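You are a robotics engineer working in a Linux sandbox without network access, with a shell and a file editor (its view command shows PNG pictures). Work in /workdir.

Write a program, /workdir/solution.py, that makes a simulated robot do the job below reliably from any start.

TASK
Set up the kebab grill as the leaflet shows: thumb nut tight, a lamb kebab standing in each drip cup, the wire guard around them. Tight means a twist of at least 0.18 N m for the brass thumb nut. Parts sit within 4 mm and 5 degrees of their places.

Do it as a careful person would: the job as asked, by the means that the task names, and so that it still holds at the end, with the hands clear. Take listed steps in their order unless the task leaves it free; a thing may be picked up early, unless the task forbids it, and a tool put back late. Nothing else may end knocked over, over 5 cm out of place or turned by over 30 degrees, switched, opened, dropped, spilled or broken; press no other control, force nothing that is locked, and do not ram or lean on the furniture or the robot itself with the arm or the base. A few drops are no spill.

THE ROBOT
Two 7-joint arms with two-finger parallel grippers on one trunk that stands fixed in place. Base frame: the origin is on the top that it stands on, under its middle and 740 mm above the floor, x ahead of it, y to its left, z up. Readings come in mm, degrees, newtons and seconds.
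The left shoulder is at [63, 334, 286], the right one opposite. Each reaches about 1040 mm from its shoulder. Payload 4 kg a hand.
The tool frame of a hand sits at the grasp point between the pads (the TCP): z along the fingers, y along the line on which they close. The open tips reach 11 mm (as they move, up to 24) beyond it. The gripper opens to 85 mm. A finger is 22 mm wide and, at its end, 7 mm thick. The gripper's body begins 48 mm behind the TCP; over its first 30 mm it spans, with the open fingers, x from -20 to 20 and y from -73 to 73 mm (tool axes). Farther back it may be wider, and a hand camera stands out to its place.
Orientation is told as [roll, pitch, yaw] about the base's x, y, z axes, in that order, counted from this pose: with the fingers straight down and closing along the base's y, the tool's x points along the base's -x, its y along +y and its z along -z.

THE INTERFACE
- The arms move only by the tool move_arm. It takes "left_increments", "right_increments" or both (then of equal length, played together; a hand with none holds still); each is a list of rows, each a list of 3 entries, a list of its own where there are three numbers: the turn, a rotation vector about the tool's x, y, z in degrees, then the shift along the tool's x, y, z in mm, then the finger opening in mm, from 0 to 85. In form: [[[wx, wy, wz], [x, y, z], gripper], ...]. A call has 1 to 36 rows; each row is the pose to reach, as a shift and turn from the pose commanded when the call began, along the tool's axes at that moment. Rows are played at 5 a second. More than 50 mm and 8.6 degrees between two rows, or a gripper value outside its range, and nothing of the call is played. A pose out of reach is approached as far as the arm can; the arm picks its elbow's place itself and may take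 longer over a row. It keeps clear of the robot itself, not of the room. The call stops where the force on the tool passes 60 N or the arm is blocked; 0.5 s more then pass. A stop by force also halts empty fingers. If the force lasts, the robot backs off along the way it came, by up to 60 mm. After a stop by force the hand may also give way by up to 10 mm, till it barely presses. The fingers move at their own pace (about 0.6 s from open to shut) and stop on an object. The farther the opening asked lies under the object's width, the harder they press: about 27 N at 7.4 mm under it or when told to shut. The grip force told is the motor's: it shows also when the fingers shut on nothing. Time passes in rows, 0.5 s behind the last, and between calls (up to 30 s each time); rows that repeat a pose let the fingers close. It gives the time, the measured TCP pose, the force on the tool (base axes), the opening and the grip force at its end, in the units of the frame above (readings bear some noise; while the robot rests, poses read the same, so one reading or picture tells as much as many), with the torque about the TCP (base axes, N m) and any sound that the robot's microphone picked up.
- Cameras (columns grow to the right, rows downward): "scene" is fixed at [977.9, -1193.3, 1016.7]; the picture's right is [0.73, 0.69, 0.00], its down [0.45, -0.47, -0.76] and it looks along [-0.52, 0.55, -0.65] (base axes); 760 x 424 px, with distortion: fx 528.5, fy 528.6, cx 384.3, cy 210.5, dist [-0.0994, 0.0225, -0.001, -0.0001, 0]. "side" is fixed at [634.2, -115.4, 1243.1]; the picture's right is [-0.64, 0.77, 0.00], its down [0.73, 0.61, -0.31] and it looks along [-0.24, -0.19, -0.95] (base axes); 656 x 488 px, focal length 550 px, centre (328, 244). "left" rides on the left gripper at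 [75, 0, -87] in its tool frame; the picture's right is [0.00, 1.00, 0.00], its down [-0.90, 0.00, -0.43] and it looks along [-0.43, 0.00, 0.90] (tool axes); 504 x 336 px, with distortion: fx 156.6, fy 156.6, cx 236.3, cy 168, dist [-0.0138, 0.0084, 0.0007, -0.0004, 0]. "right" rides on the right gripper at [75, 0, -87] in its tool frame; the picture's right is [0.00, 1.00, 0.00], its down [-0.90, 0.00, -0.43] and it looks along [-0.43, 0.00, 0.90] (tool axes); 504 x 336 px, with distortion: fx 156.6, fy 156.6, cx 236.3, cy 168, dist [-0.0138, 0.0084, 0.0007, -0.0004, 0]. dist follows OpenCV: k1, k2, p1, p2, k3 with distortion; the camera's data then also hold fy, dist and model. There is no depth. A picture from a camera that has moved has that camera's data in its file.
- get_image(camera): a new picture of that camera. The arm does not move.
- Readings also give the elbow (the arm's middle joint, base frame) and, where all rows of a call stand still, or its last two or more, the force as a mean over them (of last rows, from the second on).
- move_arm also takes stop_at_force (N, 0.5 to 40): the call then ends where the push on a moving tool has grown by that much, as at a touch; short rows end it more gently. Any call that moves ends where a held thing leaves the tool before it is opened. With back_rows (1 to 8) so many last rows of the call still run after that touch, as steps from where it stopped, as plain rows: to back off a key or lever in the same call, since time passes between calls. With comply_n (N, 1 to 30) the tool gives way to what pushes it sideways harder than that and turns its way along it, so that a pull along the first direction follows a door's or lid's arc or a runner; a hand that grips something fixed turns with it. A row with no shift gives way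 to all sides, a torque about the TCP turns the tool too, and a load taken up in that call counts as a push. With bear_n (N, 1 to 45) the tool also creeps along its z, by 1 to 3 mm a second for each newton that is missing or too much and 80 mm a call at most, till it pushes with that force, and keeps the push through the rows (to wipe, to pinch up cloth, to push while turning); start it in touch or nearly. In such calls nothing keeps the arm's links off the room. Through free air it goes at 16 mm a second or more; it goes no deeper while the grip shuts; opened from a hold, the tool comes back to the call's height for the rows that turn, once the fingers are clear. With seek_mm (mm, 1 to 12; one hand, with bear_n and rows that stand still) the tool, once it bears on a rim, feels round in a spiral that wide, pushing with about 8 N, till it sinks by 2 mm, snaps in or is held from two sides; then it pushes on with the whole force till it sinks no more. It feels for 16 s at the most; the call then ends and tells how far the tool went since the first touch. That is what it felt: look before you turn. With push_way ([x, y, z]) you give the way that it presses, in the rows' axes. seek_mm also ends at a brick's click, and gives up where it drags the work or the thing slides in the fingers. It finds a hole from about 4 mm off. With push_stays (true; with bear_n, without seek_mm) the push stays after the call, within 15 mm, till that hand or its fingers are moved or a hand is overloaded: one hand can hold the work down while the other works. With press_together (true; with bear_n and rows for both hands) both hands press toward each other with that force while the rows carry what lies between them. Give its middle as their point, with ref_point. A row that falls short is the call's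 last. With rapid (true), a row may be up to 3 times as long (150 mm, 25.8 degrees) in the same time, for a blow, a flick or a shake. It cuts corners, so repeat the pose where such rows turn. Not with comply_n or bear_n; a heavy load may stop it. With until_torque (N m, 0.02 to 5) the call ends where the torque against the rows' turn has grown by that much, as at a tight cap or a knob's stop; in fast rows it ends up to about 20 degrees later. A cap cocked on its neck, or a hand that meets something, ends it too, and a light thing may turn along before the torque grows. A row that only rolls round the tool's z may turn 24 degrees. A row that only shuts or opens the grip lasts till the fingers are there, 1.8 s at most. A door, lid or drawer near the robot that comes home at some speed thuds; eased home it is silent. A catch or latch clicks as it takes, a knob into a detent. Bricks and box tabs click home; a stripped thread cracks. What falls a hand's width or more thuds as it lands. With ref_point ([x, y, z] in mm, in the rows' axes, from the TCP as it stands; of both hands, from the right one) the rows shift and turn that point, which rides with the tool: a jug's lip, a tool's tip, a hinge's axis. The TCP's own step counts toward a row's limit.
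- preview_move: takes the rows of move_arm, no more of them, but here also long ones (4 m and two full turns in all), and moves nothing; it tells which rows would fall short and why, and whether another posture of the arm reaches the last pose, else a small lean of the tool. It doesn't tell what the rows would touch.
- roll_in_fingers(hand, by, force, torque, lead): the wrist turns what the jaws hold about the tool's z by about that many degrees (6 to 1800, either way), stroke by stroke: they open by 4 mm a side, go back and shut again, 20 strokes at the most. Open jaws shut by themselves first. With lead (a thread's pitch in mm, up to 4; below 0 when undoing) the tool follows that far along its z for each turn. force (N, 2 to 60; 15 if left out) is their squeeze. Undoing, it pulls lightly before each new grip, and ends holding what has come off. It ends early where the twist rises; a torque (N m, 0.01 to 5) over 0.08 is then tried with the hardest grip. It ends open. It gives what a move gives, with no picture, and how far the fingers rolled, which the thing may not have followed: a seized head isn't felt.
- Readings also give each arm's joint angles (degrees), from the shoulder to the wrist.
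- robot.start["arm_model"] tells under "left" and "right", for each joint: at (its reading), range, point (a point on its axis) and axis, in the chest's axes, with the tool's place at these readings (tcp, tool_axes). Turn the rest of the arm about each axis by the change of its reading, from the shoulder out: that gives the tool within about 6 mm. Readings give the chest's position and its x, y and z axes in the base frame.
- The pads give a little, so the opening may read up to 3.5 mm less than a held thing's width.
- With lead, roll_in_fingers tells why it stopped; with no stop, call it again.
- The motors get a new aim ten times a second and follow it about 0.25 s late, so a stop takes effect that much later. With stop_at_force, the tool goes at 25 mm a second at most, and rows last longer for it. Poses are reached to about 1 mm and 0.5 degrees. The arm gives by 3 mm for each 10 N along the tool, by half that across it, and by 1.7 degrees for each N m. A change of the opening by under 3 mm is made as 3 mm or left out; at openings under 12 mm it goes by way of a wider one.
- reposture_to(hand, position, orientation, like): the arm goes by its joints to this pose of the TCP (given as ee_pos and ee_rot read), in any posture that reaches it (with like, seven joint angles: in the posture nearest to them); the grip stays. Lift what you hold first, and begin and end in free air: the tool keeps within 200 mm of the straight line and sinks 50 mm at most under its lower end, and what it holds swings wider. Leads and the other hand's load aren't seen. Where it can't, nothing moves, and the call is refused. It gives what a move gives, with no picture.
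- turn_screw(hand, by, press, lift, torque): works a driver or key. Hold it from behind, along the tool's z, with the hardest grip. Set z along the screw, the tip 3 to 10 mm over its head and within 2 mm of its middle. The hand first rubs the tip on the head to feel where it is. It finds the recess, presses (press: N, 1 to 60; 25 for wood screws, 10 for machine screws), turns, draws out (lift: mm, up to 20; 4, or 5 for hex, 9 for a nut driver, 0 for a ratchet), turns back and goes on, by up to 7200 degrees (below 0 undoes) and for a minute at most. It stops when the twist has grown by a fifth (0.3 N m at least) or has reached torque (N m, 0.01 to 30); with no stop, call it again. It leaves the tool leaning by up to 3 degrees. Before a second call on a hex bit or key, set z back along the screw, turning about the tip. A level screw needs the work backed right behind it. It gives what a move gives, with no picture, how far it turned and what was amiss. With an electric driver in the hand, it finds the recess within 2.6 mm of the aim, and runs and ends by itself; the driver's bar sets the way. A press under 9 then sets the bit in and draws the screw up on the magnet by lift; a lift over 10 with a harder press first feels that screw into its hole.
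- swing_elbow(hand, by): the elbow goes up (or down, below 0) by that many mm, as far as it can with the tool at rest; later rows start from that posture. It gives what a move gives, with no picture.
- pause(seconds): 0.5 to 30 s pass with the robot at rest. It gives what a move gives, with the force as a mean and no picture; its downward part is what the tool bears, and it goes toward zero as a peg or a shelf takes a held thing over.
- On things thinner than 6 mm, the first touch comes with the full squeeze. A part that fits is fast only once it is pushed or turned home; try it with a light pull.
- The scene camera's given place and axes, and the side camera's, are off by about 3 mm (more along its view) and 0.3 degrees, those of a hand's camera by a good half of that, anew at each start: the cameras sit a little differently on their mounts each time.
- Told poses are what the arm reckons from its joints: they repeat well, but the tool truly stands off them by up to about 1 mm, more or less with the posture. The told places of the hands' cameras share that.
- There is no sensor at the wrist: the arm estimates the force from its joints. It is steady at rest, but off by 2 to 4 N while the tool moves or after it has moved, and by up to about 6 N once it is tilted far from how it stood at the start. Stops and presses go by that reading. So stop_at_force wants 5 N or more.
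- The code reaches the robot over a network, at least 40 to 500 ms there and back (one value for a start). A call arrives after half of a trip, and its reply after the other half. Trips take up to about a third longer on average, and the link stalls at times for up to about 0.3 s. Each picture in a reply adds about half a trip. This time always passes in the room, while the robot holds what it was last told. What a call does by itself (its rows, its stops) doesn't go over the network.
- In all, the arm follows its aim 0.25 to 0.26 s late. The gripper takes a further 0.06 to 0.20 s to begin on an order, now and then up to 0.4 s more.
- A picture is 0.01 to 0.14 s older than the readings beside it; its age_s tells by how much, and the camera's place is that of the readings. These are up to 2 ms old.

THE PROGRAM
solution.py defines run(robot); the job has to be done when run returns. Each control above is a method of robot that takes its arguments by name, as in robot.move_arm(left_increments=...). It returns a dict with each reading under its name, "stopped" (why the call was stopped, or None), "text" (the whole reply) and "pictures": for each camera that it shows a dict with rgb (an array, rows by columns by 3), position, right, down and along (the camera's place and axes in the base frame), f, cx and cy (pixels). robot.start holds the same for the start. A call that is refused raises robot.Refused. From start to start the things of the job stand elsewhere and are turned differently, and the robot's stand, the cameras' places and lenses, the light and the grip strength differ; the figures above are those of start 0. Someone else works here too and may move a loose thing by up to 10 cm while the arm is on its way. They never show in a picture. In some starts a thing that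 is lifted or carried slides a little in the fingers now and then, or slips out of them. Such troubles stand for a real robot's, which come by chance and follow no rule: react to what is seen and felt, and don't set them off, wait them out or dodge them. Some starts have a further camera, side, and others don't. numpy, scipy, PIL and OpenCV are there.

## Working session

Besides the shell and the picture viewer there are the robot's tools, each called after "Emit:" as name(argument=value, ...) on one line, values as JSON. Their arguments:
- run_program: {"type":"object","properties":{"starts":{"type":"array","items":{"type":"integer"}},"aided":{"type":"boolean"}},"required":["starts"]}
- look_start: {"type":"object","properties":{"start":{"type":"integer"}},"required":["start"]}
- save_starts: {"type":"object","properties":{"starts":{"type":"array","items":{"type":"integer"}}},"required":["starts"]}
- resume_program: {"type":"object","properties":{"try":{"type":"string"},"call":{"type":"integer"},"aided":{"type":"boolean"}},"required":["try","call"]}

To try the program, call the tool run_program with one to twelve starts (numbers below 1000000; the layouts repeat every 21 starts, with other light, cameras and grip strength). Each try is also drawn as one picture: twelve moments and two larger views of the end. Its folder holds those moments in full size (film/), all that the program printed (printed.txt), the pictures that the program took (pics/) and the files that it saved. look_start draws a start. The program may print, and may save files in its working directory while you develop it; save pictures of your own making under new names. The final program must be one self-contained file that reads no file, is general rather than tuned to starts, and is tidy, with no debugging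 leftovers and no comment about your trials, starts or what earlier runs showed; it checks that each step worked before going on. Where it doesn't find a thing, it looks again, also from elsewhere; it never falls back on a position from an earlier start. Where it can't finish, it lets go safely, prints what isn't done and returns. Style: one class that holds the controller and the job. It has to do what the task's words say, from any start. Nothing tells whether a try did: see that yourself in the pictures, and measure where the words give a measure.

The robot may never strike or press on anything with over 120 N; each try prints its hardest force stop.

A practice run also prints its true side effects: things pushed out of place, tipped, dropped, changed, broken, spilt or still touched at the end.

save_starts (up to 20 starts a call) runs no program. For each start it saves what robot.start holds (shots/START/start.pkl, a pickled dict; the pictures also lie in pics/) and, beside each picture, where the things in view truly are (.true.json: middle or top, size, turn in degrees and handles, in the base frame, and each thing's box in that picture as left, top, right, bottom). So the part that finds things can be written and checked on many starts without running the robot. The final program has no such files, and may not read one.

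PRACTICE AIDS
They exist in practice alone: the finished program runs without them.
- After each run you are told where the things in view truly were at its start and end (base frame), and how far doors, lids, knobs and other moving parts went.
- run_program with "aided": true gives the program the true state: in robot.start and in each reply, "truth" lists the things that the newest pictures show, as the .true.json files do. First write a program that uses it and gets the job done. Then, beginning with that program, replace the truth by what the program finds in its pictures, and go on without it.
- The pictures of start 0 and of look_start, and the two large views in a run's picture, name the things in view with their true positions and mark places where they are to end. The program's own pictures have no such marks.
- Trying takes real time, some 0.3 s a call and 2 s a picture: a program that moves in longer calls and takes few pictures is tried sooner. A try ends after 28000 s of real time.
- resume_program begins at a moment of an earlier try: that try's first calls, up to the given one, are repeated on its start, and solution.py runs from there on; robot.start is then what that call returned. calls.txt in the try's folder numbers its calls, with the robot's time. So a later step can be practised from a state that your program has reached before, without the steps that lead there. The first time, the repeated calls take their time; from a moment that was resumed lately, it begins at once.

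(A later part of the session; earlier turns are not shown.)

```bash
cd /workdir; cat dev/src/5_parts.py dev/src/5_zfallen.py
```

```text
    # ---------------------------------------------------------------- finding the round parts

    def edges(self, view, soft=0.):
        """For each pixel the direction of the edge there, as its doubled angle, scaled by its clarity."""
        if not hasattr(view, 'edges'):
            logs = np.log(self.blur(view.rgb, .7) + 15)
            layers = 2.5 * logs - 1.5 * logs.mean(axis=-1, keepdims=True)
            x, y = cv2.Scharr(layers, -1, 1, 0) / 32, cv2.Scharr(layers, -1, 0, 1) / 32
            xx, yy, xy = (x * x).sum(-1), (y * y).sum(-1), (x * y).sum(-1)
            scale = self.in_sight(view) / (1.5 * self.blur(xx + yy, 2.) + .4 * (xx + yy) + .003)
            view.edges = {0.: np.dstack([(yy - xx) * scale, -2 * xy * scale])}
        if soft not in view.edges:
            view.edges[soft] = self.blur(view.edges[0.], soft) * (1 + soft / 2)
        return view.edges[soft]

    def along(self, view, pixels, tangents, soft):
        """How well edges of the picture run through the pixels in the given directions."""
        field, (x, y) = self.sample(self.edges(view, soft), pixels), np.moveaxis(tangents, -1, 0)
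        return (field[..., 0] * (x * x - y * y) + field[..., 1] * 2 * x * y) / (x * x + y * y + 1e-6)

    def match(self, view, kind, poses, soft=0.):
        """How well a part of this kind shows at each of the poses, from 0 to about 1."""
        marks = MARKS[kind]
        local = (np.linalg.inv(view.pose) @ poses).astype(np.float32)
        eye = np.linalg.inv(local)[:, :3, 3]

        def seen(points):
            return self.lens(view, self.apply(local, points.astype(np.float32)))

        total = np.zeros(len(poses))
        for radius, height, weight in marks.rims:
            around = self.flat(np.linspace(0., 360., int(12 + radius), endpoint=False))
            pixels = seen(radius * around + height * UP)
            values = self.along(view, pixels, np.roll(pixels, 1, axis=1) - np.roll(pixels, -1, axis=1), soft)
            if weight < 0:
                values *= 2 * (eye @ around.T > radius)
            total += abs(weight) * values.mean(axis=1)
        if marks.hole:
            height, inner, outer, weight = marks.hole
            around = self.flat(np.arange(0., 360., 45.))
            hole, wall = (self.sample(self.hue(view, 'light'), seen(radius * around + height * UP)) for radius in (inner, outer))
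            shown = self.sample(self.in_sight(view), seen(outer * around + height * UP)).min(axis=1)
            total += weight * shown * np.tanh((wall - hole) / .3).mean(axis=1)
        if marks.sides:
            radius, low, high, weight = marks.sides
            graze = np.degrees(np.arccos(np.minimum(radius / np.hypot(eye[:, 0], eye[:, 1]), 1.)))
            for side in (-1, 1):
                pixels = seen(radius * self.flat(self.bearing(eye) + side * graze)[:, None]
                              + np.linspace(low, high, 16)[:, None] * UP)
                total += weight / 2 * self.along(view, pixels, np.gradient(pixels, axis=1), soft).mean(axis=1) * (graze > 0)
        return total

    def nudged(self, pose, pivot, changes):
        """The pose shifted by changes[:3] and turned by changes[3:] about the point `pivot` up its axis."""
        centre = pose[:3, 3] + pivot * pose[:3, 2]
        axes = self.turn(changes[..., 3:]) @ pose[:3, :3]
        return self.frame(centre + changes[..., :3] - pivot * axes[..., 2], axes)

    @staticmethod
    def part(kind, pose, score):
        return Item(kind=kind, pose=pose, score=score, placed=False, fallen=False, seat=None)

    @staticmethod
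    def stands(kind, pose):
        return pose[2, 2] > (.99 if kind == 'kebab' else .7)

    def measure(self, kind, pose):
        """The way of matching that suits a part at this pose."""
        if kind in ('tube', 'guard') or self.stands(kind, pose):
            return self.match
        return self.stripes if kind == 'kebab' else self.outline

    def fit(self, views, kind, pose, freedoms, soft=0., rounds=12, count=100, measure=None):
        """The best match near `pose`; the rows of `freedoms` are the likely shifts and turns."""
        freedoms, measure = np.array(freedoms, float), measure or self.measure(kind, pose)
        pivot = MARKS[kind].rims[0][1] if measure == self.match else SHAPES[kind][-1][2] / 2

        def score(trials):
            poses = self.nudged(pose, pivot, trials @ freedoms)
            return sum(measure(view, kind, poses, soft) for view in views) / len(views) - .004 * (trials ** 2).sum(axis=1)

        best, top = self.climb(score, np.zeros(len(freedoms)), np.ones(len(freedoms)), rounds, count)
        return self.nudged(pose, pivot, best @ freedoms), top

    def refit(self, views, kind, pose, shift=3., lean=16., measure=None):
        """Fit a loose part, first roughly and then finely. Returns its pose and how well it shows."""
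        freedoms = np.zeros((5, 6))
        freedoms[:3, :3], freedoms[3:, 3:] = shift * np.eye(3), lean * pose[:3, :2].T
        pose, _ = self.fit(views, kind, pose, freedoms, 1.2, 9, 120, measure)
        return self.fit(views, kind, pose, freedoms / 2.5, 0., 9, 80, measure)

    def sights(self, view, points):
        """How much a picture counts for each point: nothing where it's hidden, more where it's near."""
        shown = self.sample(self.in_sight(view), self.project(view, points)) > .9
        return shown * (300 / np.linalg.norm(points - view.pose[:3, 3], axis=-1)) ** 3

    def witnesses(self, views, point, most=4):
        """The pictures that show the surroundings of a point best."""
        points = point + 20 * self.flat(np.arange(0., 360., 90.))
        weights = np.array([self.sights(view, points).min() for view in views])
        return [views[index] for index in np.argsort(-weights)[:most] if weights[index] > 0]

    def mapped(self, views, grid, measure):
        """The mean over the pictures of `measure(view, points)` on a grid of points."""
        total, weight = np.zeros(grid.shape[:-1]), np.full(grid.shape[:-1], .3)
        for view in views:
            share = self.sights(view, grid)
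            shown = share > .1
            if shown.any():
                total[shown] += share[shown] * measure(view, grid[shown])
                weight[shown] += share[shown]
        return (total / weight).astype(np.float32)

    def disc_map(self, views, grid, radius, stuff=None, sign=1.):
        """How much there seems to be a disc at each point, with more of `stuff` in it than around it."""
        around = radius * self.flat(np.linspace(0., 360., int(14 + radius / 6), endpoint=False))

        def measure(view, points):
            middle, rim = self.project(view, points[:, None]), self.project(view, points[:, None] + around)
            value = self.along(view, rim, np.roll(rim, 1, axis=1) - np.roll(rim, -1, axis=1), 1.2).mean(axis=1)
            if stuff is None:
                return value
            inside, outside = (self.sample(self.hue(view, stuff), middle + share * (rim - middle)) for share in (.65, 1.35))
            return .6 * value + .4 * np.clip(sign * (inside - outside) / .15, -1, 1).mean(axis=1)

        return self.mapped(views, grid, measure)

    @staticmethod
    def peaks(scores, grid, least, most):
        scores = scores + np.linspace(0, 1e-6, scores.size).reshape(scores.shape)
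        spots = np.argwhere((scores == ndimage.maximum_filter(scores, 11)) & (scores > least))
        return [grid[tuple(spot)] for spot in sorted(spots, key=lambda spot: -scores[tuple(spot)])[:most]]

    @staticmethod
    def grid(low, high, step=4.):
        """Evenly spaced points on the top."""
        return np.stack(np.meshgrid(np.arange(low[0], high[0], step), np.arange(low[1], high[1], step), [0.]), -1)[:, :, 0]

    def mosaic(self, views, grid, stuff):
        return self.mapped(views, grid, lambda view, points: self.sample(self.hue(view, stuff), self.project(view, points)))

    def slabs(self, image, grid, half, most):
        """The likeliest rectangles that are brighter in the image than their border, as (x, y, yaw)."""
        reach = np.full(2, 4 * (np.hypot(*half) // 4) + 24)
        offsets, yaws, scores = self.grid(-reach, reach + 1), np.arange(0., 180., 7.5), []
        for yaw in yaws:
            beyond = (abs(offsets @ self.spin(yaw))[..., :2] - half).max(axis=-1)
            inside, border = beyond < 0, (beyond > 2) & (beyond < 16)
            scores.append(cv2.filter2D(image, -1, inside / inside.sum() - border / border.sum()))
        return self.peaks(np.max(scores, axis=0), grid + yaws[np.argmax(scores, axis=0), None] * UP, .05, most)

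    def find_board(self, views, grid):
        """The board that some of the parts lie on, or None."""
        image = self.mosaic(views, grid + BOARD_Z * UP, 'pale')
        outward = self.flat(np.arange(0., 360., 90.))[:, None]
        border = (outward + np.linspace(-.95, .95, 24)[:, None] * np.cross(UP, outward)) * [*BOARD_HALF, 0.]

        def score(trials):
            poses = self.frame(trials * [1, 1, 0], self.spin(trials[:, 2]))
            inside, outside = (self.sample(image, (self.apply(poses, points.reshape(-1, 3)) - grid[0, 0])[..., :2] / 4)
                               for points in (border - 3 * outward, border + 3 * outward))
            sides = np.tanh((inside - outside) / .5).reshape(len(trials), 4, -1).mean(axis=2)
            return (sides.mean(axis=1) + sides.min(axis=1)) / 2

        guesses = self.slabs(np.maximum(image, -.15), grid, BOARD_HALF, 4)
        fits = [self.climb(score, guess + [0, 0, turn], [9., 9., 4.], count=240) for guess in guesses for turn in (0, 90)]
        best, top = max(fits, key=lambda fit: fit[1], default=(None, 0.))
        return self.frame(best * [1, 1, 0], self.spin(best[2])) if top > .15 else None

    def roughness(self, views, pose):
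        """How uneven the face of a supposed cap looks."""
        points = np.vstack([radius * self.flat(np.arange(0., 360., 20.)) for radius in (8., 12., 16., 20.)])
        slopes = points + UP
        shades = [self.sample(self.hue(view, 'light'), self.project(view, self.apply(pose, points + 14 * UP))) for view in views]
        return np.median([np.std(shade - slopes @ np.linalg.lstsq(slopes, shade)[0]) for shade in shades])

    def identify(self, views, point, kinds=('cup', 'cap', 'ring')):
        """The part whose widest rim is at about `point`; it may lean on something."""
        views, found = self.witnesses(views, point), []
        for lean in ([0., 0., 0.], *(30 * self.flat(np.arange(0., 360., 90.)))) if views else ():
            for kind in kinds:
                pivot = MARKS[kind].rims[0][1]
                guess = self.nudged(self.frame(point - pivot * UP), pivot, np.r_[0., 0., 0., lean])
                pose, score = self.refit(views, kind, guess, 4., 14.)
                if kind == 'cap':
                    score -= np.clip(3 * (self.roughness(views, pose) - .04), 0, .3)
                found.append(self.part(kind, pose, score))
            found.sort(key=lambda part: -part.score)
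            if found[0].score > .66:
                break
            kinds = [part.kind for part in found[:1]]
        return found[0] if found else None

    def find_small(self, views, grid, known=()):
        """The cups, the cap, the ring and the nut, but for those at the known places."""
        found = []
        discs = np.maximum(*(self.disc_map(views, grid + height * UP, 23.5, 'warmth', -1.) for height in (14., 27.)))
        nuts = self.disc_map(views, grid + 21 * UP, 14.5, 'brass')
        for scores, most, kinds in ((discs, 12, ('cup', 'cap', 'ring')), (nuts, 4, ('nut',))):
            for point in self.peaks(scores, grid + 21 * UP, .45, most):
                if all(np.hypot(*(point - place)[:2]) > 20 for place in known) and np.hypot(*(point - self.grill)[:2]) > 115:
                    found.append(self.identify(views, point, kinds))
        return [part for part in found if part and part.score > .35]

    def find_tube(self, views, grid):
        """The glass tube, standing or lying."""
        apart = np.linalg.norm(grid - self.grill, axis=-1) > 115
        tops = self.peaks(self.disc_map(views, grid + 135 * UP, 22.) * apart, grid + 135 * UP, .25, 3)
        guesses = [self.frame(top - 130 * UP) for top in tops]
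        cool = cv2.morphologyEx(self.mosaic(views, grid + 27 * UP, 'warmth'), cv2.MORPH_BLACKHAT, np.ones((17, 17)))
        for x, y, yaw in self.slabs(np.tanh(cool / .1) * apart, grid, (65., 23.), 4):
            guesses.append(self.frame([x, y, 27.] - 65 * self.flat(yaw), self.turn(self.swing(UP, self.flat(yaw)))))
        found = []
        for guess in guesses:
            seen = self.witnesses(views, guess[:3, 3] + 100 * guess[:3, 2])
            if seen:
                pose, score = self.refit(seen, 'tube', guess, 4., 3.)
                found.append(self.part('tube', pose, score))
        return sorted((part for part in found if part.score > .35), key=lambda part: -part.score)[:1]

    def kebab_score(self, view, poses):
        """How much there seems to be meat under a dark handle at each pose."""
        meat, handle = (self.project(view, self.apply(poses, np.linspace(*span)[:, None] * UP))
                        for span in ((50., 135., 10), (148., 176., 5)))
        dark = self.sample(self.hue(view, 'black'), handle) * (1 - self.sample(self.hue(view, 'meat'), handle))
        return (self.sample(self.hue(view, 'meat'), meat).mean(axis=-1) * np.maximum(dark.mean(axis=-1), 0)) ** .5

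    def find_kebabs(self, views, grid):
        """The kebabs that stand in their rack."""
        scores = self.mapped(views, grid + 165 * UP, lambda view, points: self.kebab_score(view, self.frame(points - 165 * UP)))
        fits = [self.fit_handle(views, self.frame(point)) for point in self.peaks(scores, grid + BOARD_Z * UP, .15, SEATS + 2)
                if np.hypot(*(point - self.grill)[:2]) > 115]
        return [self.part('kebab', pose, score) for pose, score in fits if score > .55]

    def fit_handle(self, views, pose):
        """An upright kebab with its handle where the pictures have it, and how well that shows."""
        views = self.witnesses(views, pose[:3, 3] + 170 * UP)

        def score(trials):
            poses = self.shifted(pose, trials * [1, 1, 0])
            total = sum(self.match(view, 'kebab', poses, .7) + self.kebab_score(view, poses) for view in views)
            return total / max(len(views), 1) - .001 * (trials ** 2).sum(axis=1)

        best, top = self.climb(score, np.zeros(3), [4., 4., 0.], 8, 100)
        return self.shifted(pose, best), top

    def fit_rack(self, kebabs):
        """The rack, from the kebabs that stand in its holes."""
        feet = np.array([part.pose[:3, 3] * [1, 1, 0] for part in kebabs])
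        known = None if self.rack is None else self.apply(self.rack, HOLES)

        def score(trials):
            holes = self.apply(self.frame(trials * [1, 1, 0], self.spin(trials[:, 2])), HOLES)
            misfit = np.minimum(np.linalg.norm(holes[:, None] - feet[:, None], axis=-1).min(axis=2), 25.)
            return -(misfit ** 2).sum(axis=1) - (0. if known is None else np.linalg.norm(holes - known, axis=-1).sum(axis=1) / 4)

        best, _ = max((self.climb(score, feet.mean(axis=0) + yaw * UP, [30., 30., 20.], count=320) for yaw in range(0, 360, 60)),
                      key=lambda fit: fit[1])
        return self.frame(best * [1, 1, 0], self.spin(best[2]))

    def fit_guard(self, views, pose, shift=4.):
        """The guard near `pose`, with x toward one of its two black tabs, and how well it shows."""
        pose, score = self.fit(views, 'guard', pose, np.diag([shift, shift, 1., 1., 1., 0.])[:5], 1.)
        poses = pose @ self.frame(axes=self.spin(np.arange(-90., 90.)))
        marks = np.array([(x, y, 145.) for y in (-20., -10., 0., 10., 20.) for x in (-112., -106., 106., 112.)])
        weights = np.repeat([-1.5, 1., 1., 1., -1.5], 4)
        dark = 0.
        for view in views:
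            pixels = self.project(view, self.apply(poses, marks))
            cool = np.clip(1 - 8 * self.sample(self.hue(view, 'warmth'), pixels), 0, 1)
            shown = self.sample(self.in_sight(view), pixels).reshape(-1, 5, 4).min(axis=1)
            dark += (self.sample(self.hue(view, 'black'), pixels) * cool * np.tile(shown, 5)) @ weights
        return poses[ndimage.gaussian_filter1d(dark, 1.5, mode='wrap').argmax()], score

    def find_guard(self, views, grid):
        for point in self.peaks(self.disc_map(views, grid + 148 * UP, GUARD_RADIUS), grid, .3, 1):
            pose, score = self.fit_guard(self.witnesses(views, point + 148 * UP), self.frame(point))
            if score > .35:
                return [self.part('guard', pose, score)]
        return []

    # ---------------------------------------------------------------- finding what has fallen

    def outline(self, view, kind, poses, soft=0.):
        """How well the edges and the hole of a small part show at each of the poses, whichever way up it lies."""
        local = (np.linalg.inv(view.pose) @ poses).astype(np.float32)
        eye = np.linalg.inv(local)[:, None, :3, 3]
        points, steps = [], []
        for radius, low, high in SHAPES[kind]:
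            rim = radius * self.flat(np.linspace(0., 360., int(6 + .8 * radius), endpoint=False)) + 0 * eye
            graze = np.degrees(np.arccos(np.minimum(radius / np.hypot(eye[..., 0], eye[..., 1]), 1.)))
            heights = np.linspace(low, high, 5)[1:-1, None] * UP
            points += [rim + low * UP, rim + high * UP]
            points += [radius * self.flat(self.bearing(eye) + side * graze) + heights for side in (-1, 1)]
            steps += 2 * [np.cross(UP, rim) * 2 * np.pi / rim.shape[1]] + 2 * [0 * (eye + heights) + (high - low) / 3 * UP]
        points, steps = (np.concatenate(rows, axis=1).astype(np.float32) for rows in (points, steps))
        rays, shown = eye - points, True
        nearest = -np.sum((points * rays)[..., :2], -1) / (np.sum(rays[..., :2] ** 2, -1) + 1e-6)
        for radius, low, high in SHAPES[kind]:
            enter, leave = np.sort([(z - points[..., 2]) / (rays[..., 2] + 1e-9) for z in (low + .3, high - .3)], axis=0)
            passing = points + np.clip(nearest, np.maximum(enter, 0), leave)[..., None] * rays
            shown &= (leave <= 0) | (np.hypot(passing[..., 0], passing[..., 1]) > radius - .3)
        pixels = self.lens(view, self.apply(local, points))
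        tangents = self.lens(view, self.apply(local, points + steps / 10)) - pixels
        weights = shown * np.linalg.norm(tangents, axis=-1)
        edges = (weights * self.along(view, pixels, tangents, soft)).sum(axis=1) / (weights.sum(axis=1) + 1e-6)
        height, inner, outer, _ = MARKS[kind].hole
        face = (eye[..., 2:] > height / 2) * height * UP
        hole, wall = (self.sample(self.hue(view, 'light'), self.lens(view, self.apply(local, radius * self.flat(np.arange(0., 360., 45.)) + face)))
                      for radius in (inner, outer))
        square = (eye[:, 0, 2] - height / 2) / np.linalg.norm(eye[:, 0], axis=1)
        share = .2 * np.clip(2 * (square if kind == 'cup' else abs(square)) - .4, 0, 1)
        sunk = self.sunk(poses, self.part_points(kind), -3.)
        return ((edges + share * np.tanh((wall - hole) / .3).mean(axis=1)) / (1 + .8 * share)
                - .04 * np.clip(sunk - .7, 0, 10) - .01 * np.clip(-sunk - 2, 0, 10))

    def stripes(self, view, kind, poses, soft=0.):
        """How well a kebab shows from the side at each of the poses: its meat, slices, handle and steel tip."""
        foot, axis = poses[:, None, :3, 3], poses[:, None, :3, 2]
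        across = np.cross(axis, view.pose[:3, 3] - foot)
        across /= np.linalg.norm(across, axis=-1, keepdims=True)

        def seen(stuff, heights, sides, bulge=0.):
            height, side = (grid.reshape(-1, 1) for grid in np.meshgrid(heights, sides))
            points = foot + height * axis + side * across + bulge * np.cross(across, axis)
            return self.sample(self.hue(view, stuff), self.project(view, points))

        tip = np.linspace(3., 27., 5)
        meat = seen('meat', np.r_[CUBES - 4, CUBES + 4], [-7., 0., 7.], 9.).mean(axis=1) - seen('meat', CUBES, [-17., 17.]).mean(axis=1) / 2
        slices = (seen('green', [59., 62.], [-6., 0., 6.], 12.) + np.clip(2 * seen('brass', [117., 120.], [-6., 0., 6.], 12.) - .4, 0, 1)).mean(axis=1) / 2
        handle = seen('black', np.linspace(152., 176., 5), [-3., 3.]).mean(axis=1)
        steel = np.tanh((seen('steel', tip, [0., 0.]) - seen('steel', tip, [-5., 5.])) / .3).mean(axis=1)
        return (.35 * meat + .2 * slices + .1 * handle + .15 * steel + .3 * self.match(view, kind, poses, soft) * np.clip(3 * meat, 0, 1)
                - .015 * np.clip(self.sunk(poses, self.part_points(kind), -np.inf) - .7, 0, 6))

    def lying(self, kind, middles, axes):
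        """Poses of a part with its middle and its axis as given."""
        return self.frame(middles - SHAPES[kind][-1][2] / 2 * axes, self.turn(self.swing(UP, axes)))

    def fit_anyhow(self, views, kind, point, keep):
        """The best pose of a part about a point, whichever way it lies, and how well it shows."""
        measure, chance = self.stripes if kind == 'kebab' else self.outline, np.random.default_rng(0)
        count = 150 if kind == 'kebab' else 40
        rises = np.linspace(1., -1., count)[:, None] * (.7 if kind == 'kebab' else 1.) + .2 * (kind == 'kebab')
        axes = (self.flat(137.5 * np.arange(count)) * np.sqrt(1 - rises ** 2) + rises * UP)[:, None]
        offsets = chance.normal(0., 4., (count, 30, 3)) + (kind == 'kebab') * chance.uniform(-45., 45., (count, 30, 1)) * axes
        poses = self.lying(kind, point + offsets, axes + 0 * offsets)
        scores = sum(measure(view, kind, poses.reshape(-1, 4, 4), 1.5) for view in views).reshape(count, -1)
        guesses = [poses[index, scores[index].argmax()] for index in np.argsort(-scores.max(axis=1))[:keep]]
        fits = [self.refit(views, kind, guess, *((5., 7.) if kind == 'kebab' else (3., 14.)), measure) for guess in guesses]
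        pose, score = max(fits, key=lambda fit: fit[1])
        flipped = self.lying(kind, pose[:3, 3] + SHAPES[kind][-1][2] / 2 * pose[:3, 2], -pose[:3, 2])
        fits = sorted([(pose, score), self.refit(views, kind, flipped, 3., 6., measure)], key=lambda fit: fit[0][2, 2])
        pose, score = max(fits, key=lambda fit: fit[1])
        if kind == 'nut' and abs(pose[2, 2]) > .85:
            pose = fits[not self.collared(views, fits[0][0])][0]
        if kind == 'kebab':
            return pose, score
        brass = self.brassy(views, kind, pose)
        return pose, score - (max(.7 - brass, 0.) / 2 if kind == 'nut' else 1.5 * max(brass - .08, 0.))

    def collared(self, views, pose):
        """Whether the faint rim of the nut's collar shows, as it does when the nut lies upside down."""
        rim = self.apply(pose, SHAPES['nut'][0][0] * self.flat(np.arange(0., 360., 12.)))
        rims = [(view, self.project(view, rim)) for view in views]
        return np.mean([self.along(view, rim, np.roll(rim, 1, axis=0) - np.roll(rim, -1, axis=0), 0.) for view, rim in rims]) > .07

    def brassy(self, views, kind, pose):
        """The share of brass inside the outline of a supposed part; an empty seat looks much like a cup or the nut."""
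        radius, low, high = max(SHAPES[kind])
        rings = np.multiply.outer([.55, .7, .85], radius * self.flat(np.arange(0., 360., 20.))).reshape(-1, 3)
        points = self.apply(pose, rings + (low + high) / 2 * UP)
        return np.mean([self.sample(self.hue(view, 'brass'), self.project(view, points)) > np.median(self.hue(view, 'brass')) + .15
                        for view in views])

    def unhidden(self, view):
        """The picture without the pixels that standing kebabs cover."""
        view = Item(**vars(view))
        view.sight = self.in_sight(view).copy()
        for part in self.parts:
            if part.kind == 'kebab' and self.stands('kebab', part.pose):
                pixels = self.project(view, self.apply(part.pose, self.box_points([(-17, 17), (-17, 17), (30, 150)], 200.)))
                if pixels.min() > -99:
                    cv2.fillConvexPoly(view.sight, cv2.convexHull(pixels.round().astype(np.int32)), 0.)
        return view

    def suspects(self, kind, views, grid):
        """Spots where something like a missing part lies, the likeliest first."""
        views = [self.unhidden(view) for view in views]
        if kind == 'kebab':
            heights = np.array([20., 45., 70., 100.])
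            scores = [self.blur(self.mosaic(views, grid + height * UP, 'meat') ** 2, 3.) for height in heights]
            return self.peaks(np.max(scores, axis=0), grid + heights[np.argmax(scores, axis=0), None] * UP, .03, 4)
        points = grid + (self.floor(grid) + (12. if kind == 'nut' else 17.))[..., None] * UP
        radius, stuff, sign = (14.5, 'brass', 1.) if kind == 'nut' else (23.5, 'warmth', -1.)
        scores = self.disc_map(views, points, radius, stuff, sign)
        for stuff, sign in ((stuff, sign), ('steel', 2.5 * (kind != 'nut'))):
            image = sign * self.mosaic(views, points, stuff)
            blobs = cv2.morphologyEx(self.blur(image, radius / 12), cv2.MORPH_TOPHAT, np.ones((int(radius * .7) | 1,) * 2))
            scores += .3 * np.tanh(blobs / (.15 if sign < 2 else 2.))
        for part in self.parts:
            scores[np.linalg.norm((grid - self.middle(part))[..., :2], axis=-1) < 22] = 0.
        return self.peaks(scores, points, .3, 6)
```

```bash
cd /workdir; cat dev/src/6_scene.py; cat tmp/ed.py tmp/r.py; ls; ls runs* tries* 2>/dev/null | tail -20
```

```text
    # ---------------------------------------------------------------- knowing the scene

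    def find_grill(self, views):
        """Spot the base from afar, then find its seats from above."""
        for _ in range(3):
            self.grill = self.spot_grill(views)[0]
            self.area = self.area or (self.grill[0] - 150, self.grill[1] - 560, self.grill[1] + 560)
            above = self.look(self.grill + PLATE_Z * UP, 340., heading=0.)
            if above:
                self.grill, self.front, shows = self.fit_seats(above, [15., 15., 15.], self.spot_grill(above, self.grill, 160.)[0])
                if shows > 1.4:
                    return
            for hand in HANDS:
                self.rest(hand)
            views = [self.snap(camera) for camera in self.robot.start['pictures']]
            self.area = None
        raise RuntimeError('the base of the grill was not found')

    def check_camera(self, hand):
        """Calibrate a hand's camera over the seats; once more if the base is moved meanwhile."""
        for _ in range(3):
            offset, views = (self.grill - self.shoulder[hand]) * [1, 1, 0], []
            radius, azimuth = np.linalg.norm(offset), self.bearing(offset)
            spot = self.shoulder[hand] * [1, 1, 0] + np.clip(radius, 270, 580) * self.flat(azimuth) + 255 * UP
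            for spin in (-120, -40, 40, 120) if radius < 760 else ():
                if self.travel(hand, self.frame(spot, self.facing(azimuth + spin))):
                    views.append(self.snap(hand))
                    if self.track(views[-1:]) > 12:
                        break
            else:
                return self.calibrate(hand, views) if len(views) > 2 else None

    def survey(self):
        """Look over the top on both sides of the grill and note all loose parts."""
        views = []
        for index, y in enumerate((-490., -330., -170., 170., 330., 490.)[::1 if self.busy == 'right' else -1]):
            for x in (-70., 110.)[::(-1) ** index]:
                views += self.look(self.grill + [x, y, 0.], 350., heading=0.)
        grid = self.grid(self.grill + [-260, -660, 0], self.grill + [270, 660, 0])
        self.board = self.find_board(views, grid)
        tall = self.view_rack(self.find_kebabs(views, grid)) + self.find_guard(views, grid)
        self.note(tall + self.find_small(views, grid, [part.pose[:3, 3] for part in tall]) + self.find_tube(views, grid))
        self.track(self.look(self.grill + PLATE_Z * UP, 340., heading=0.))
        self.unknown = []
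        self.hunt(views, grid)

    def look_round(self, point):
        """Pictures from four spots round a point, for tall things hide each other."""
        spots = point * [1, 1, 0] + np.array([[-45, -75, 0], [45, -75, 0], [45, 75, 0], [-45, 75, 0]])
        return [view for spot in spots for view in self.look(spot, 350., heading=0.)]

    def view_rack(self, kebabs):
        """All the kebabs that stand in the rack with the given ones."""
        if not kebabs:
            return []
        feet = np.array([part.pose[:3, 3] for part in sorted(kebabs, key=lambda part: -part.score)])
        feet = feet[np.linalg.norm(feet - feet[0], axis=1) < 200]
        middle = (feet.min(axis=0) + feet.max(axis=0)) / 2
        views = self.look_round(middle)
        return self.in_rack(self.find_kebabs(views, self.grid(middle - 170, middle + 170)) if views else kebabs)

    def in_rack(self, kebabs):
        """Those of the kebabs that stand in a hole. If many of them don't, it is the rack that is elsewhere."""
        def holes(part):
            return np.linalg.norm(self.apply(self.rack, HOLES) - part.pose[:3, 3] * [1, 1, 0], axis=1).min() < 18

        if len(kebabs) > 1 and (self.rack is None or sum(not holes(part) for part in kebabs) > 1):
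            self.rack = self.fit_rack(kebabs)
        return [part for part in kebabs if self.rack is None or holes(part)]

    def note(self, found):
        """Add parts to the scene, the clearest first, unless enough of their kind or another one is there."""
        for part in sorted(found, key=lambda part: -part.score):
            if self.missing(part.kind) and self.apart(part, self.parts):
                self.parts.append(part)
                x, y, _ = self.middle(part)
                self.area = (min(self.area[0], x), min(self.area[1], y), max(self.area[2], y))

    def search(self, point):
        """Look round a point: follow the base, strike out what is gone and hunt for what is missing."""
        views, grid = self.look_round(point), self.grid(point - 280, point + 280)
        self.track(views)
        for part in sorted(self.parts, key=lambda part: part.kind != 'kebab'):
            seen = [view for view in self.witnesses(views, self.middle(part)) if self.sights(view, self.middle(part)) > .3]
            if len(seen) > 1 and not self.still_there(part, seen):
                self.forget(part)
        if self.missing('kebab') and views:
            self.note(self.in_rack(self.find_kebabs(views, grid)))
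        for kind, find in (('tube', self.find_tube), ('guard', self.find_guard)):
            self.note(find(views, grid) if self.missing(kind) else [])
        self.hunt(views, grid)

    def still_there(self, part, views):
        """Whether pictures from afar show a part where it is taken to be; if not, a close one decides."""
        kind = part.kind
        covered = kind == 'cup' and any(other.kind == 'kebab' and other.placed and other.seat == part.seat for other in self.parts)
        if part.placed and (covered or kind not in ('cup', 'kebab')) or self.appears(part, views):
            return True
        if part.placed:
            return self.seated(part)
        close = self.look(self.top(part), 260., slant=20. * (kind == 'kebab'))
        return not close or self.appears(part, close)

    def appears(self, part, views):
        if part.kind == 'kebab' and self.stands('kebab', part.pose):
            return self.fit_handle(views, self.shifted(self.frame(part.pose[:3, 3]), 180 * (part.pose[:3, 2] - UP)))[1] > .5
        pose = self.fit(views, part.kind, part.pose, 2 * np.eye(6)[:2], .7, 6, 48)[0]
        return max(self.shows([view], part.kind, pose) for view in views) > (.5 if part.placed else .33)

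    def hunt(self, views, grid):
        """Find the small parts and the kebabs that are missing, whichever way they lie."""
        for kinds in (('kebab',), ('cup', 'cap', 'ring'), ('nut',)):
            spots = self.suspects(kinds[0], views, grid) if views and any(map(self.missing, kinds)) else []
            guesses = [self.guess(kinds, self.witnesses(views, spot, 3), spot, 2) for spot in spots
                       if self.witnesses(views, spot) and abs(spot[0] - self.grill[0]) < 320
                       and self.distance(spot[None, None], self.fixed_posts()) > -10]
            guesses = [part for part in guesses if part.score > .2 and self.apart(part, self.parts)]
            found, centre = [], grid.mean(axis=(0, 1))
            for rough in sorted(guesses, key=lambda part: np.linalg.norm(self.middle(part) - centre) / 1500 - part.score)[:4]:
                if any(map(self.missing, kinds)) and self.apart(rough, found):
                    found.append(self.inspect(kinds, rough))
                    self.note([part for part in found[-1:] if part.score > .5])
            self.note([part for part in found if part.score > .33])

    def guess(self, kinds, views, point, keep):
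        fits = [self.part(kind, *self.fit_anyhow(views, kind, point, keep)) for kind in kinds if self.missing(kind)]
        return max(fits, key=lambda part: part.score)

    def inspect(self, kinds, rough):
        """A roughly known part as it shows from three sides."""
        point = self.middle(rough)
        self.parts.append(rough)
        try:
            views = [view for side in (0., 120., 240.)
                     for view in self.look(point, 260. if kinds[0] == 'kebab' else 190., slant=25., side=side)]
        finally:
            self.forget(rough)
        part = self.guess(kinds, views, point, 5) if len(views) > 1 else rough
        part.fallen = True
        return part

    def apart(self, part, others):
        return all(np.linalg.norm(self.middle(part) - self.middle(other)) > 22 for other in others)

    @staticmethod
    def middle(part):
        return part.pose[:3, 3] + SHAPES[part.kind][-1][2] / 2 * part.pose[:3, 2]

    def top(self, part):
        return self.middle(part) + max(part.pose[2, 2] * SHAPES[part.kind][-1][2] / 2, 10.) * UP

    def wanted(self, kind):
        """How many parts of a kind are still to be placed."""
        return (SEATS if kind in ('cup', 'kebab') else 1) - sum(part.placed and part.kind == kind for part in self.parts)

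    def loose(self, kind):
        return sorted((part for part in self.parts if part.kind == kind and not part.placed), key=lambda part: -part.score)

    def beside(self, point):
        """The loose parts close to a point, the nearest first."""
        parts = sorted((part for part in self.parts if not part.placed), key=lambda part: np.linalg.norm(self.middle(part) - point))
        return [part for part in parts if np.linalg.norm(self.middle(part) - point) < 70]

    def missing(self, kind):
        return self.wanted(kind) > len(self.loose(kind))

    def forget(self, part):
        self.parts = [other for other in self.parts if other is not part]
        self.cups = {seat: cup for seat, cup in self.cups.items() if cup is not part}

    def examine(self, part, views):
        """Fit a part anew in close pictures; they have to show it."""
        kind = part.kind
        if kind != 'tube' and not self.stands(kind, part.pose):
            part.pose = self.fit(views, kind, part.pose, np.diag([1.5, 1.5, 0., 0., 0., 1.5])[[0, 1, 5]], .5)[0]
            shows = self.shows(views, kind, part.pose) > .22
        elif kind == 'kebab':
            part.pose, score = self.fit_handle(views, part.pose)
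            shows = score > .45
        else:
            if kind == 'guard':
                part.pose = self.fit_guard(views, part.pose, 3.)[0]
            else:
                part.pose = self.refit(views, kind, part.pose, 3., 2. if kind == 'tube' else 12.)[0]
            if part.pose[2, 2] > .9:
                self.level(part, views)
            shows = min(self.shows([view], kind, part.pose) for view in views) > .3
        if not shows:
            raise RuntimeError(f'the {kind} is not where it was seen')

    def shows(self, views, kind, pose):
        return sum(self.measure(kind, pose)(view, kind, pose[None], .7)[0] for view in views) / len(views)

    def level(self, part, views):
        """Take a part to stand flat, unless the pictures clearly have it leaning on something."""
        pose = self.nudged(part.pose, MARKS[part.kind].rims[0][1], np.r_[0., 0., 0., self.swing(part.pose[:3, 2], UP)])
        radius = SHAPES[part.kind][0][0]
        floors = {float(self.floor(pose[:3, 3], grow)) for grow in (-radius - 2, radius + 8 * (part.kind == 'cap') + 2)}
        flats = [self.fit(views, part.kind, self.shifted(pose, (floor - pose[2, 3]) * UP), np.eye(6)[:2] * 2, 0., 8, 48)[0]
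                 for floor in floors]
        flat = max(flats, key=lambda flat: self.shows(views, part.kind, flat))
        doubt = .3 if part.kind in ('tube', 'guard') else .12 if len(floors) == 1 and not part.fallen else .06
        if self.shows(views, part.kind, flat) > self.shows(views, part.kind, part.pose) - doubt:
            part.pose = flat
def sub(f,a,b):
    f='/workdir/dev/src/'+f if '/' not in f else f
    s=open(f).read(); assert s.count(a)==1,(f,a,s.count(a)); open(f,'w').write(s.replace(a,b))
def put(f,name,text):
    """replace method `name` (with decorators) by text"""
    import re
    f='/workdir/dev/src/'+f; s=open(f).read()
    m=re.search(r'(    @\w+\n)?    def '+name+r'\(.*?(?=\n\n    (?:def |@|# -)|\n\n\ndef |\n*\Z)',s,re.S); assert m,name
    rest=s[m.end():]
    s=s[:m.start()]+text.strip('\n')+rest if text.strip() else s[:m.start()]+rest.lstrip('\n')
    open(f,'w').write(s if s.endswith('\n') else s+'\n')
import sys,pickle,glob,json,time,copy
sys.path.insert(0,'/workdir/dev')
from grill import *
import grill
np.set_printoptions(precision=1,suppress=True,linewidth=220)
KIND={'ceramic ring':'ring','glass tube':'tube','tube cap':'cap','drip cup':'cup','lamb kebab':'kebab'}
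def rundir(r): return glob.glob(f'/workdir/runs/{r}*')[0] if not r.startswith('/') else r
def path(r,n): return glob.glob(f'{rundir(r)}/{n:03d}_*.pkl')[0]
def load(f):
    """state and view as at that picture"""
    d=pickle.load(open(f,'rb')); A=KebabGrill.__new__(KebabGrill); A.__dict__.update(d['state']); A.now=d
    if isinstance(A.board,Item): A.board=A.frame(A.board.middle,A.spin(A.board.yaw))
    A.__dict__.setdefault("rack",None); A.__dict__.setdefault("unknown",[]); A.__dict__.setdefault("misses",[]); A.__dict__.setdefault("doubt",None); A.__dict__.setdefault("tried",[])
    for p in A.parts: vars(p).setdefault('fallen',False); vars(p).setdefault('seat',None)
    c,p=list(d['pictures'].items())[0]; v=A.view_of(p,c); v.truth=d.get('truth'); v.file=f
    return A,v
def L(r,n): return load(path(r,n))
def crop(A,v,c,half=32,sc=4):
    u=A.project(v,np.array(c,float))
    im=cv2.getRectSubPix(np.ascontiguousarray(v.rgb),(2*half+1,2*half+1),tuple(map(float,u)))
    return cv2.resize(im,None,fx=sc,fy=sc,interpolation=cv2.INTER_CUBIC).clip(0,255).astype(np.uint8)
def draw(A,v,kind,pose,half=32,sc=4,marks=True):
    c=pose[:3,3]+pose[:3,2]*SHAPES[kind][-1][2]/2; im=crop(A,v,c,half,sc); u=A.project(v,c); m=MARKS[kind]
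    for r,z in [(r,z) for r,z,w in m.rims]*marks:
        px=(A.project(v,A.apply(pose,r*A.flat(np.arange(0,360,20.))+z*UP))-u+half+.5)*sc-.5
        for p in px: cv2.circle(im,tuple(np.round(p).astype(int).tolist()),1,(0,255,0),-1)
    return im
def sheet(ims,cols,out='/workdir/tmp/a.png',labels=None):
    h=max(i.shape[0] for i in ims); w=max(i.shape[1] for i in ims); W=np.zeros((h*-(-len(ims)//cols),w*cols,3),np.uint8)
    for k,i in enumerate(ims):
        y,x=k//cols*h,k%cols*w; W[y:y+i.shape[0],x:x+i.shape[1]]=i
        if labels: cv2.putText(W,str(labels[k]),(x+3,y+14),0,.45,(255,255,0),1)
    cv2.imwrite(out,W[...,::-1])
def tilt(P): return np.degrees(np.arccos(np.clip(P[2,2],-1,1)))
dev
log.txt
pics
runs
shots
solution.py
start0
tmp
033_start19
033_start5
034_start13
034_start19
034_start5
035_start13
035_start19
035_start5
036_start0
036_start1
036_start12
036_start16
036_start18
036_start2
036_start3
036_start4
036_start6
036_start7
036_start8
036_start9
```

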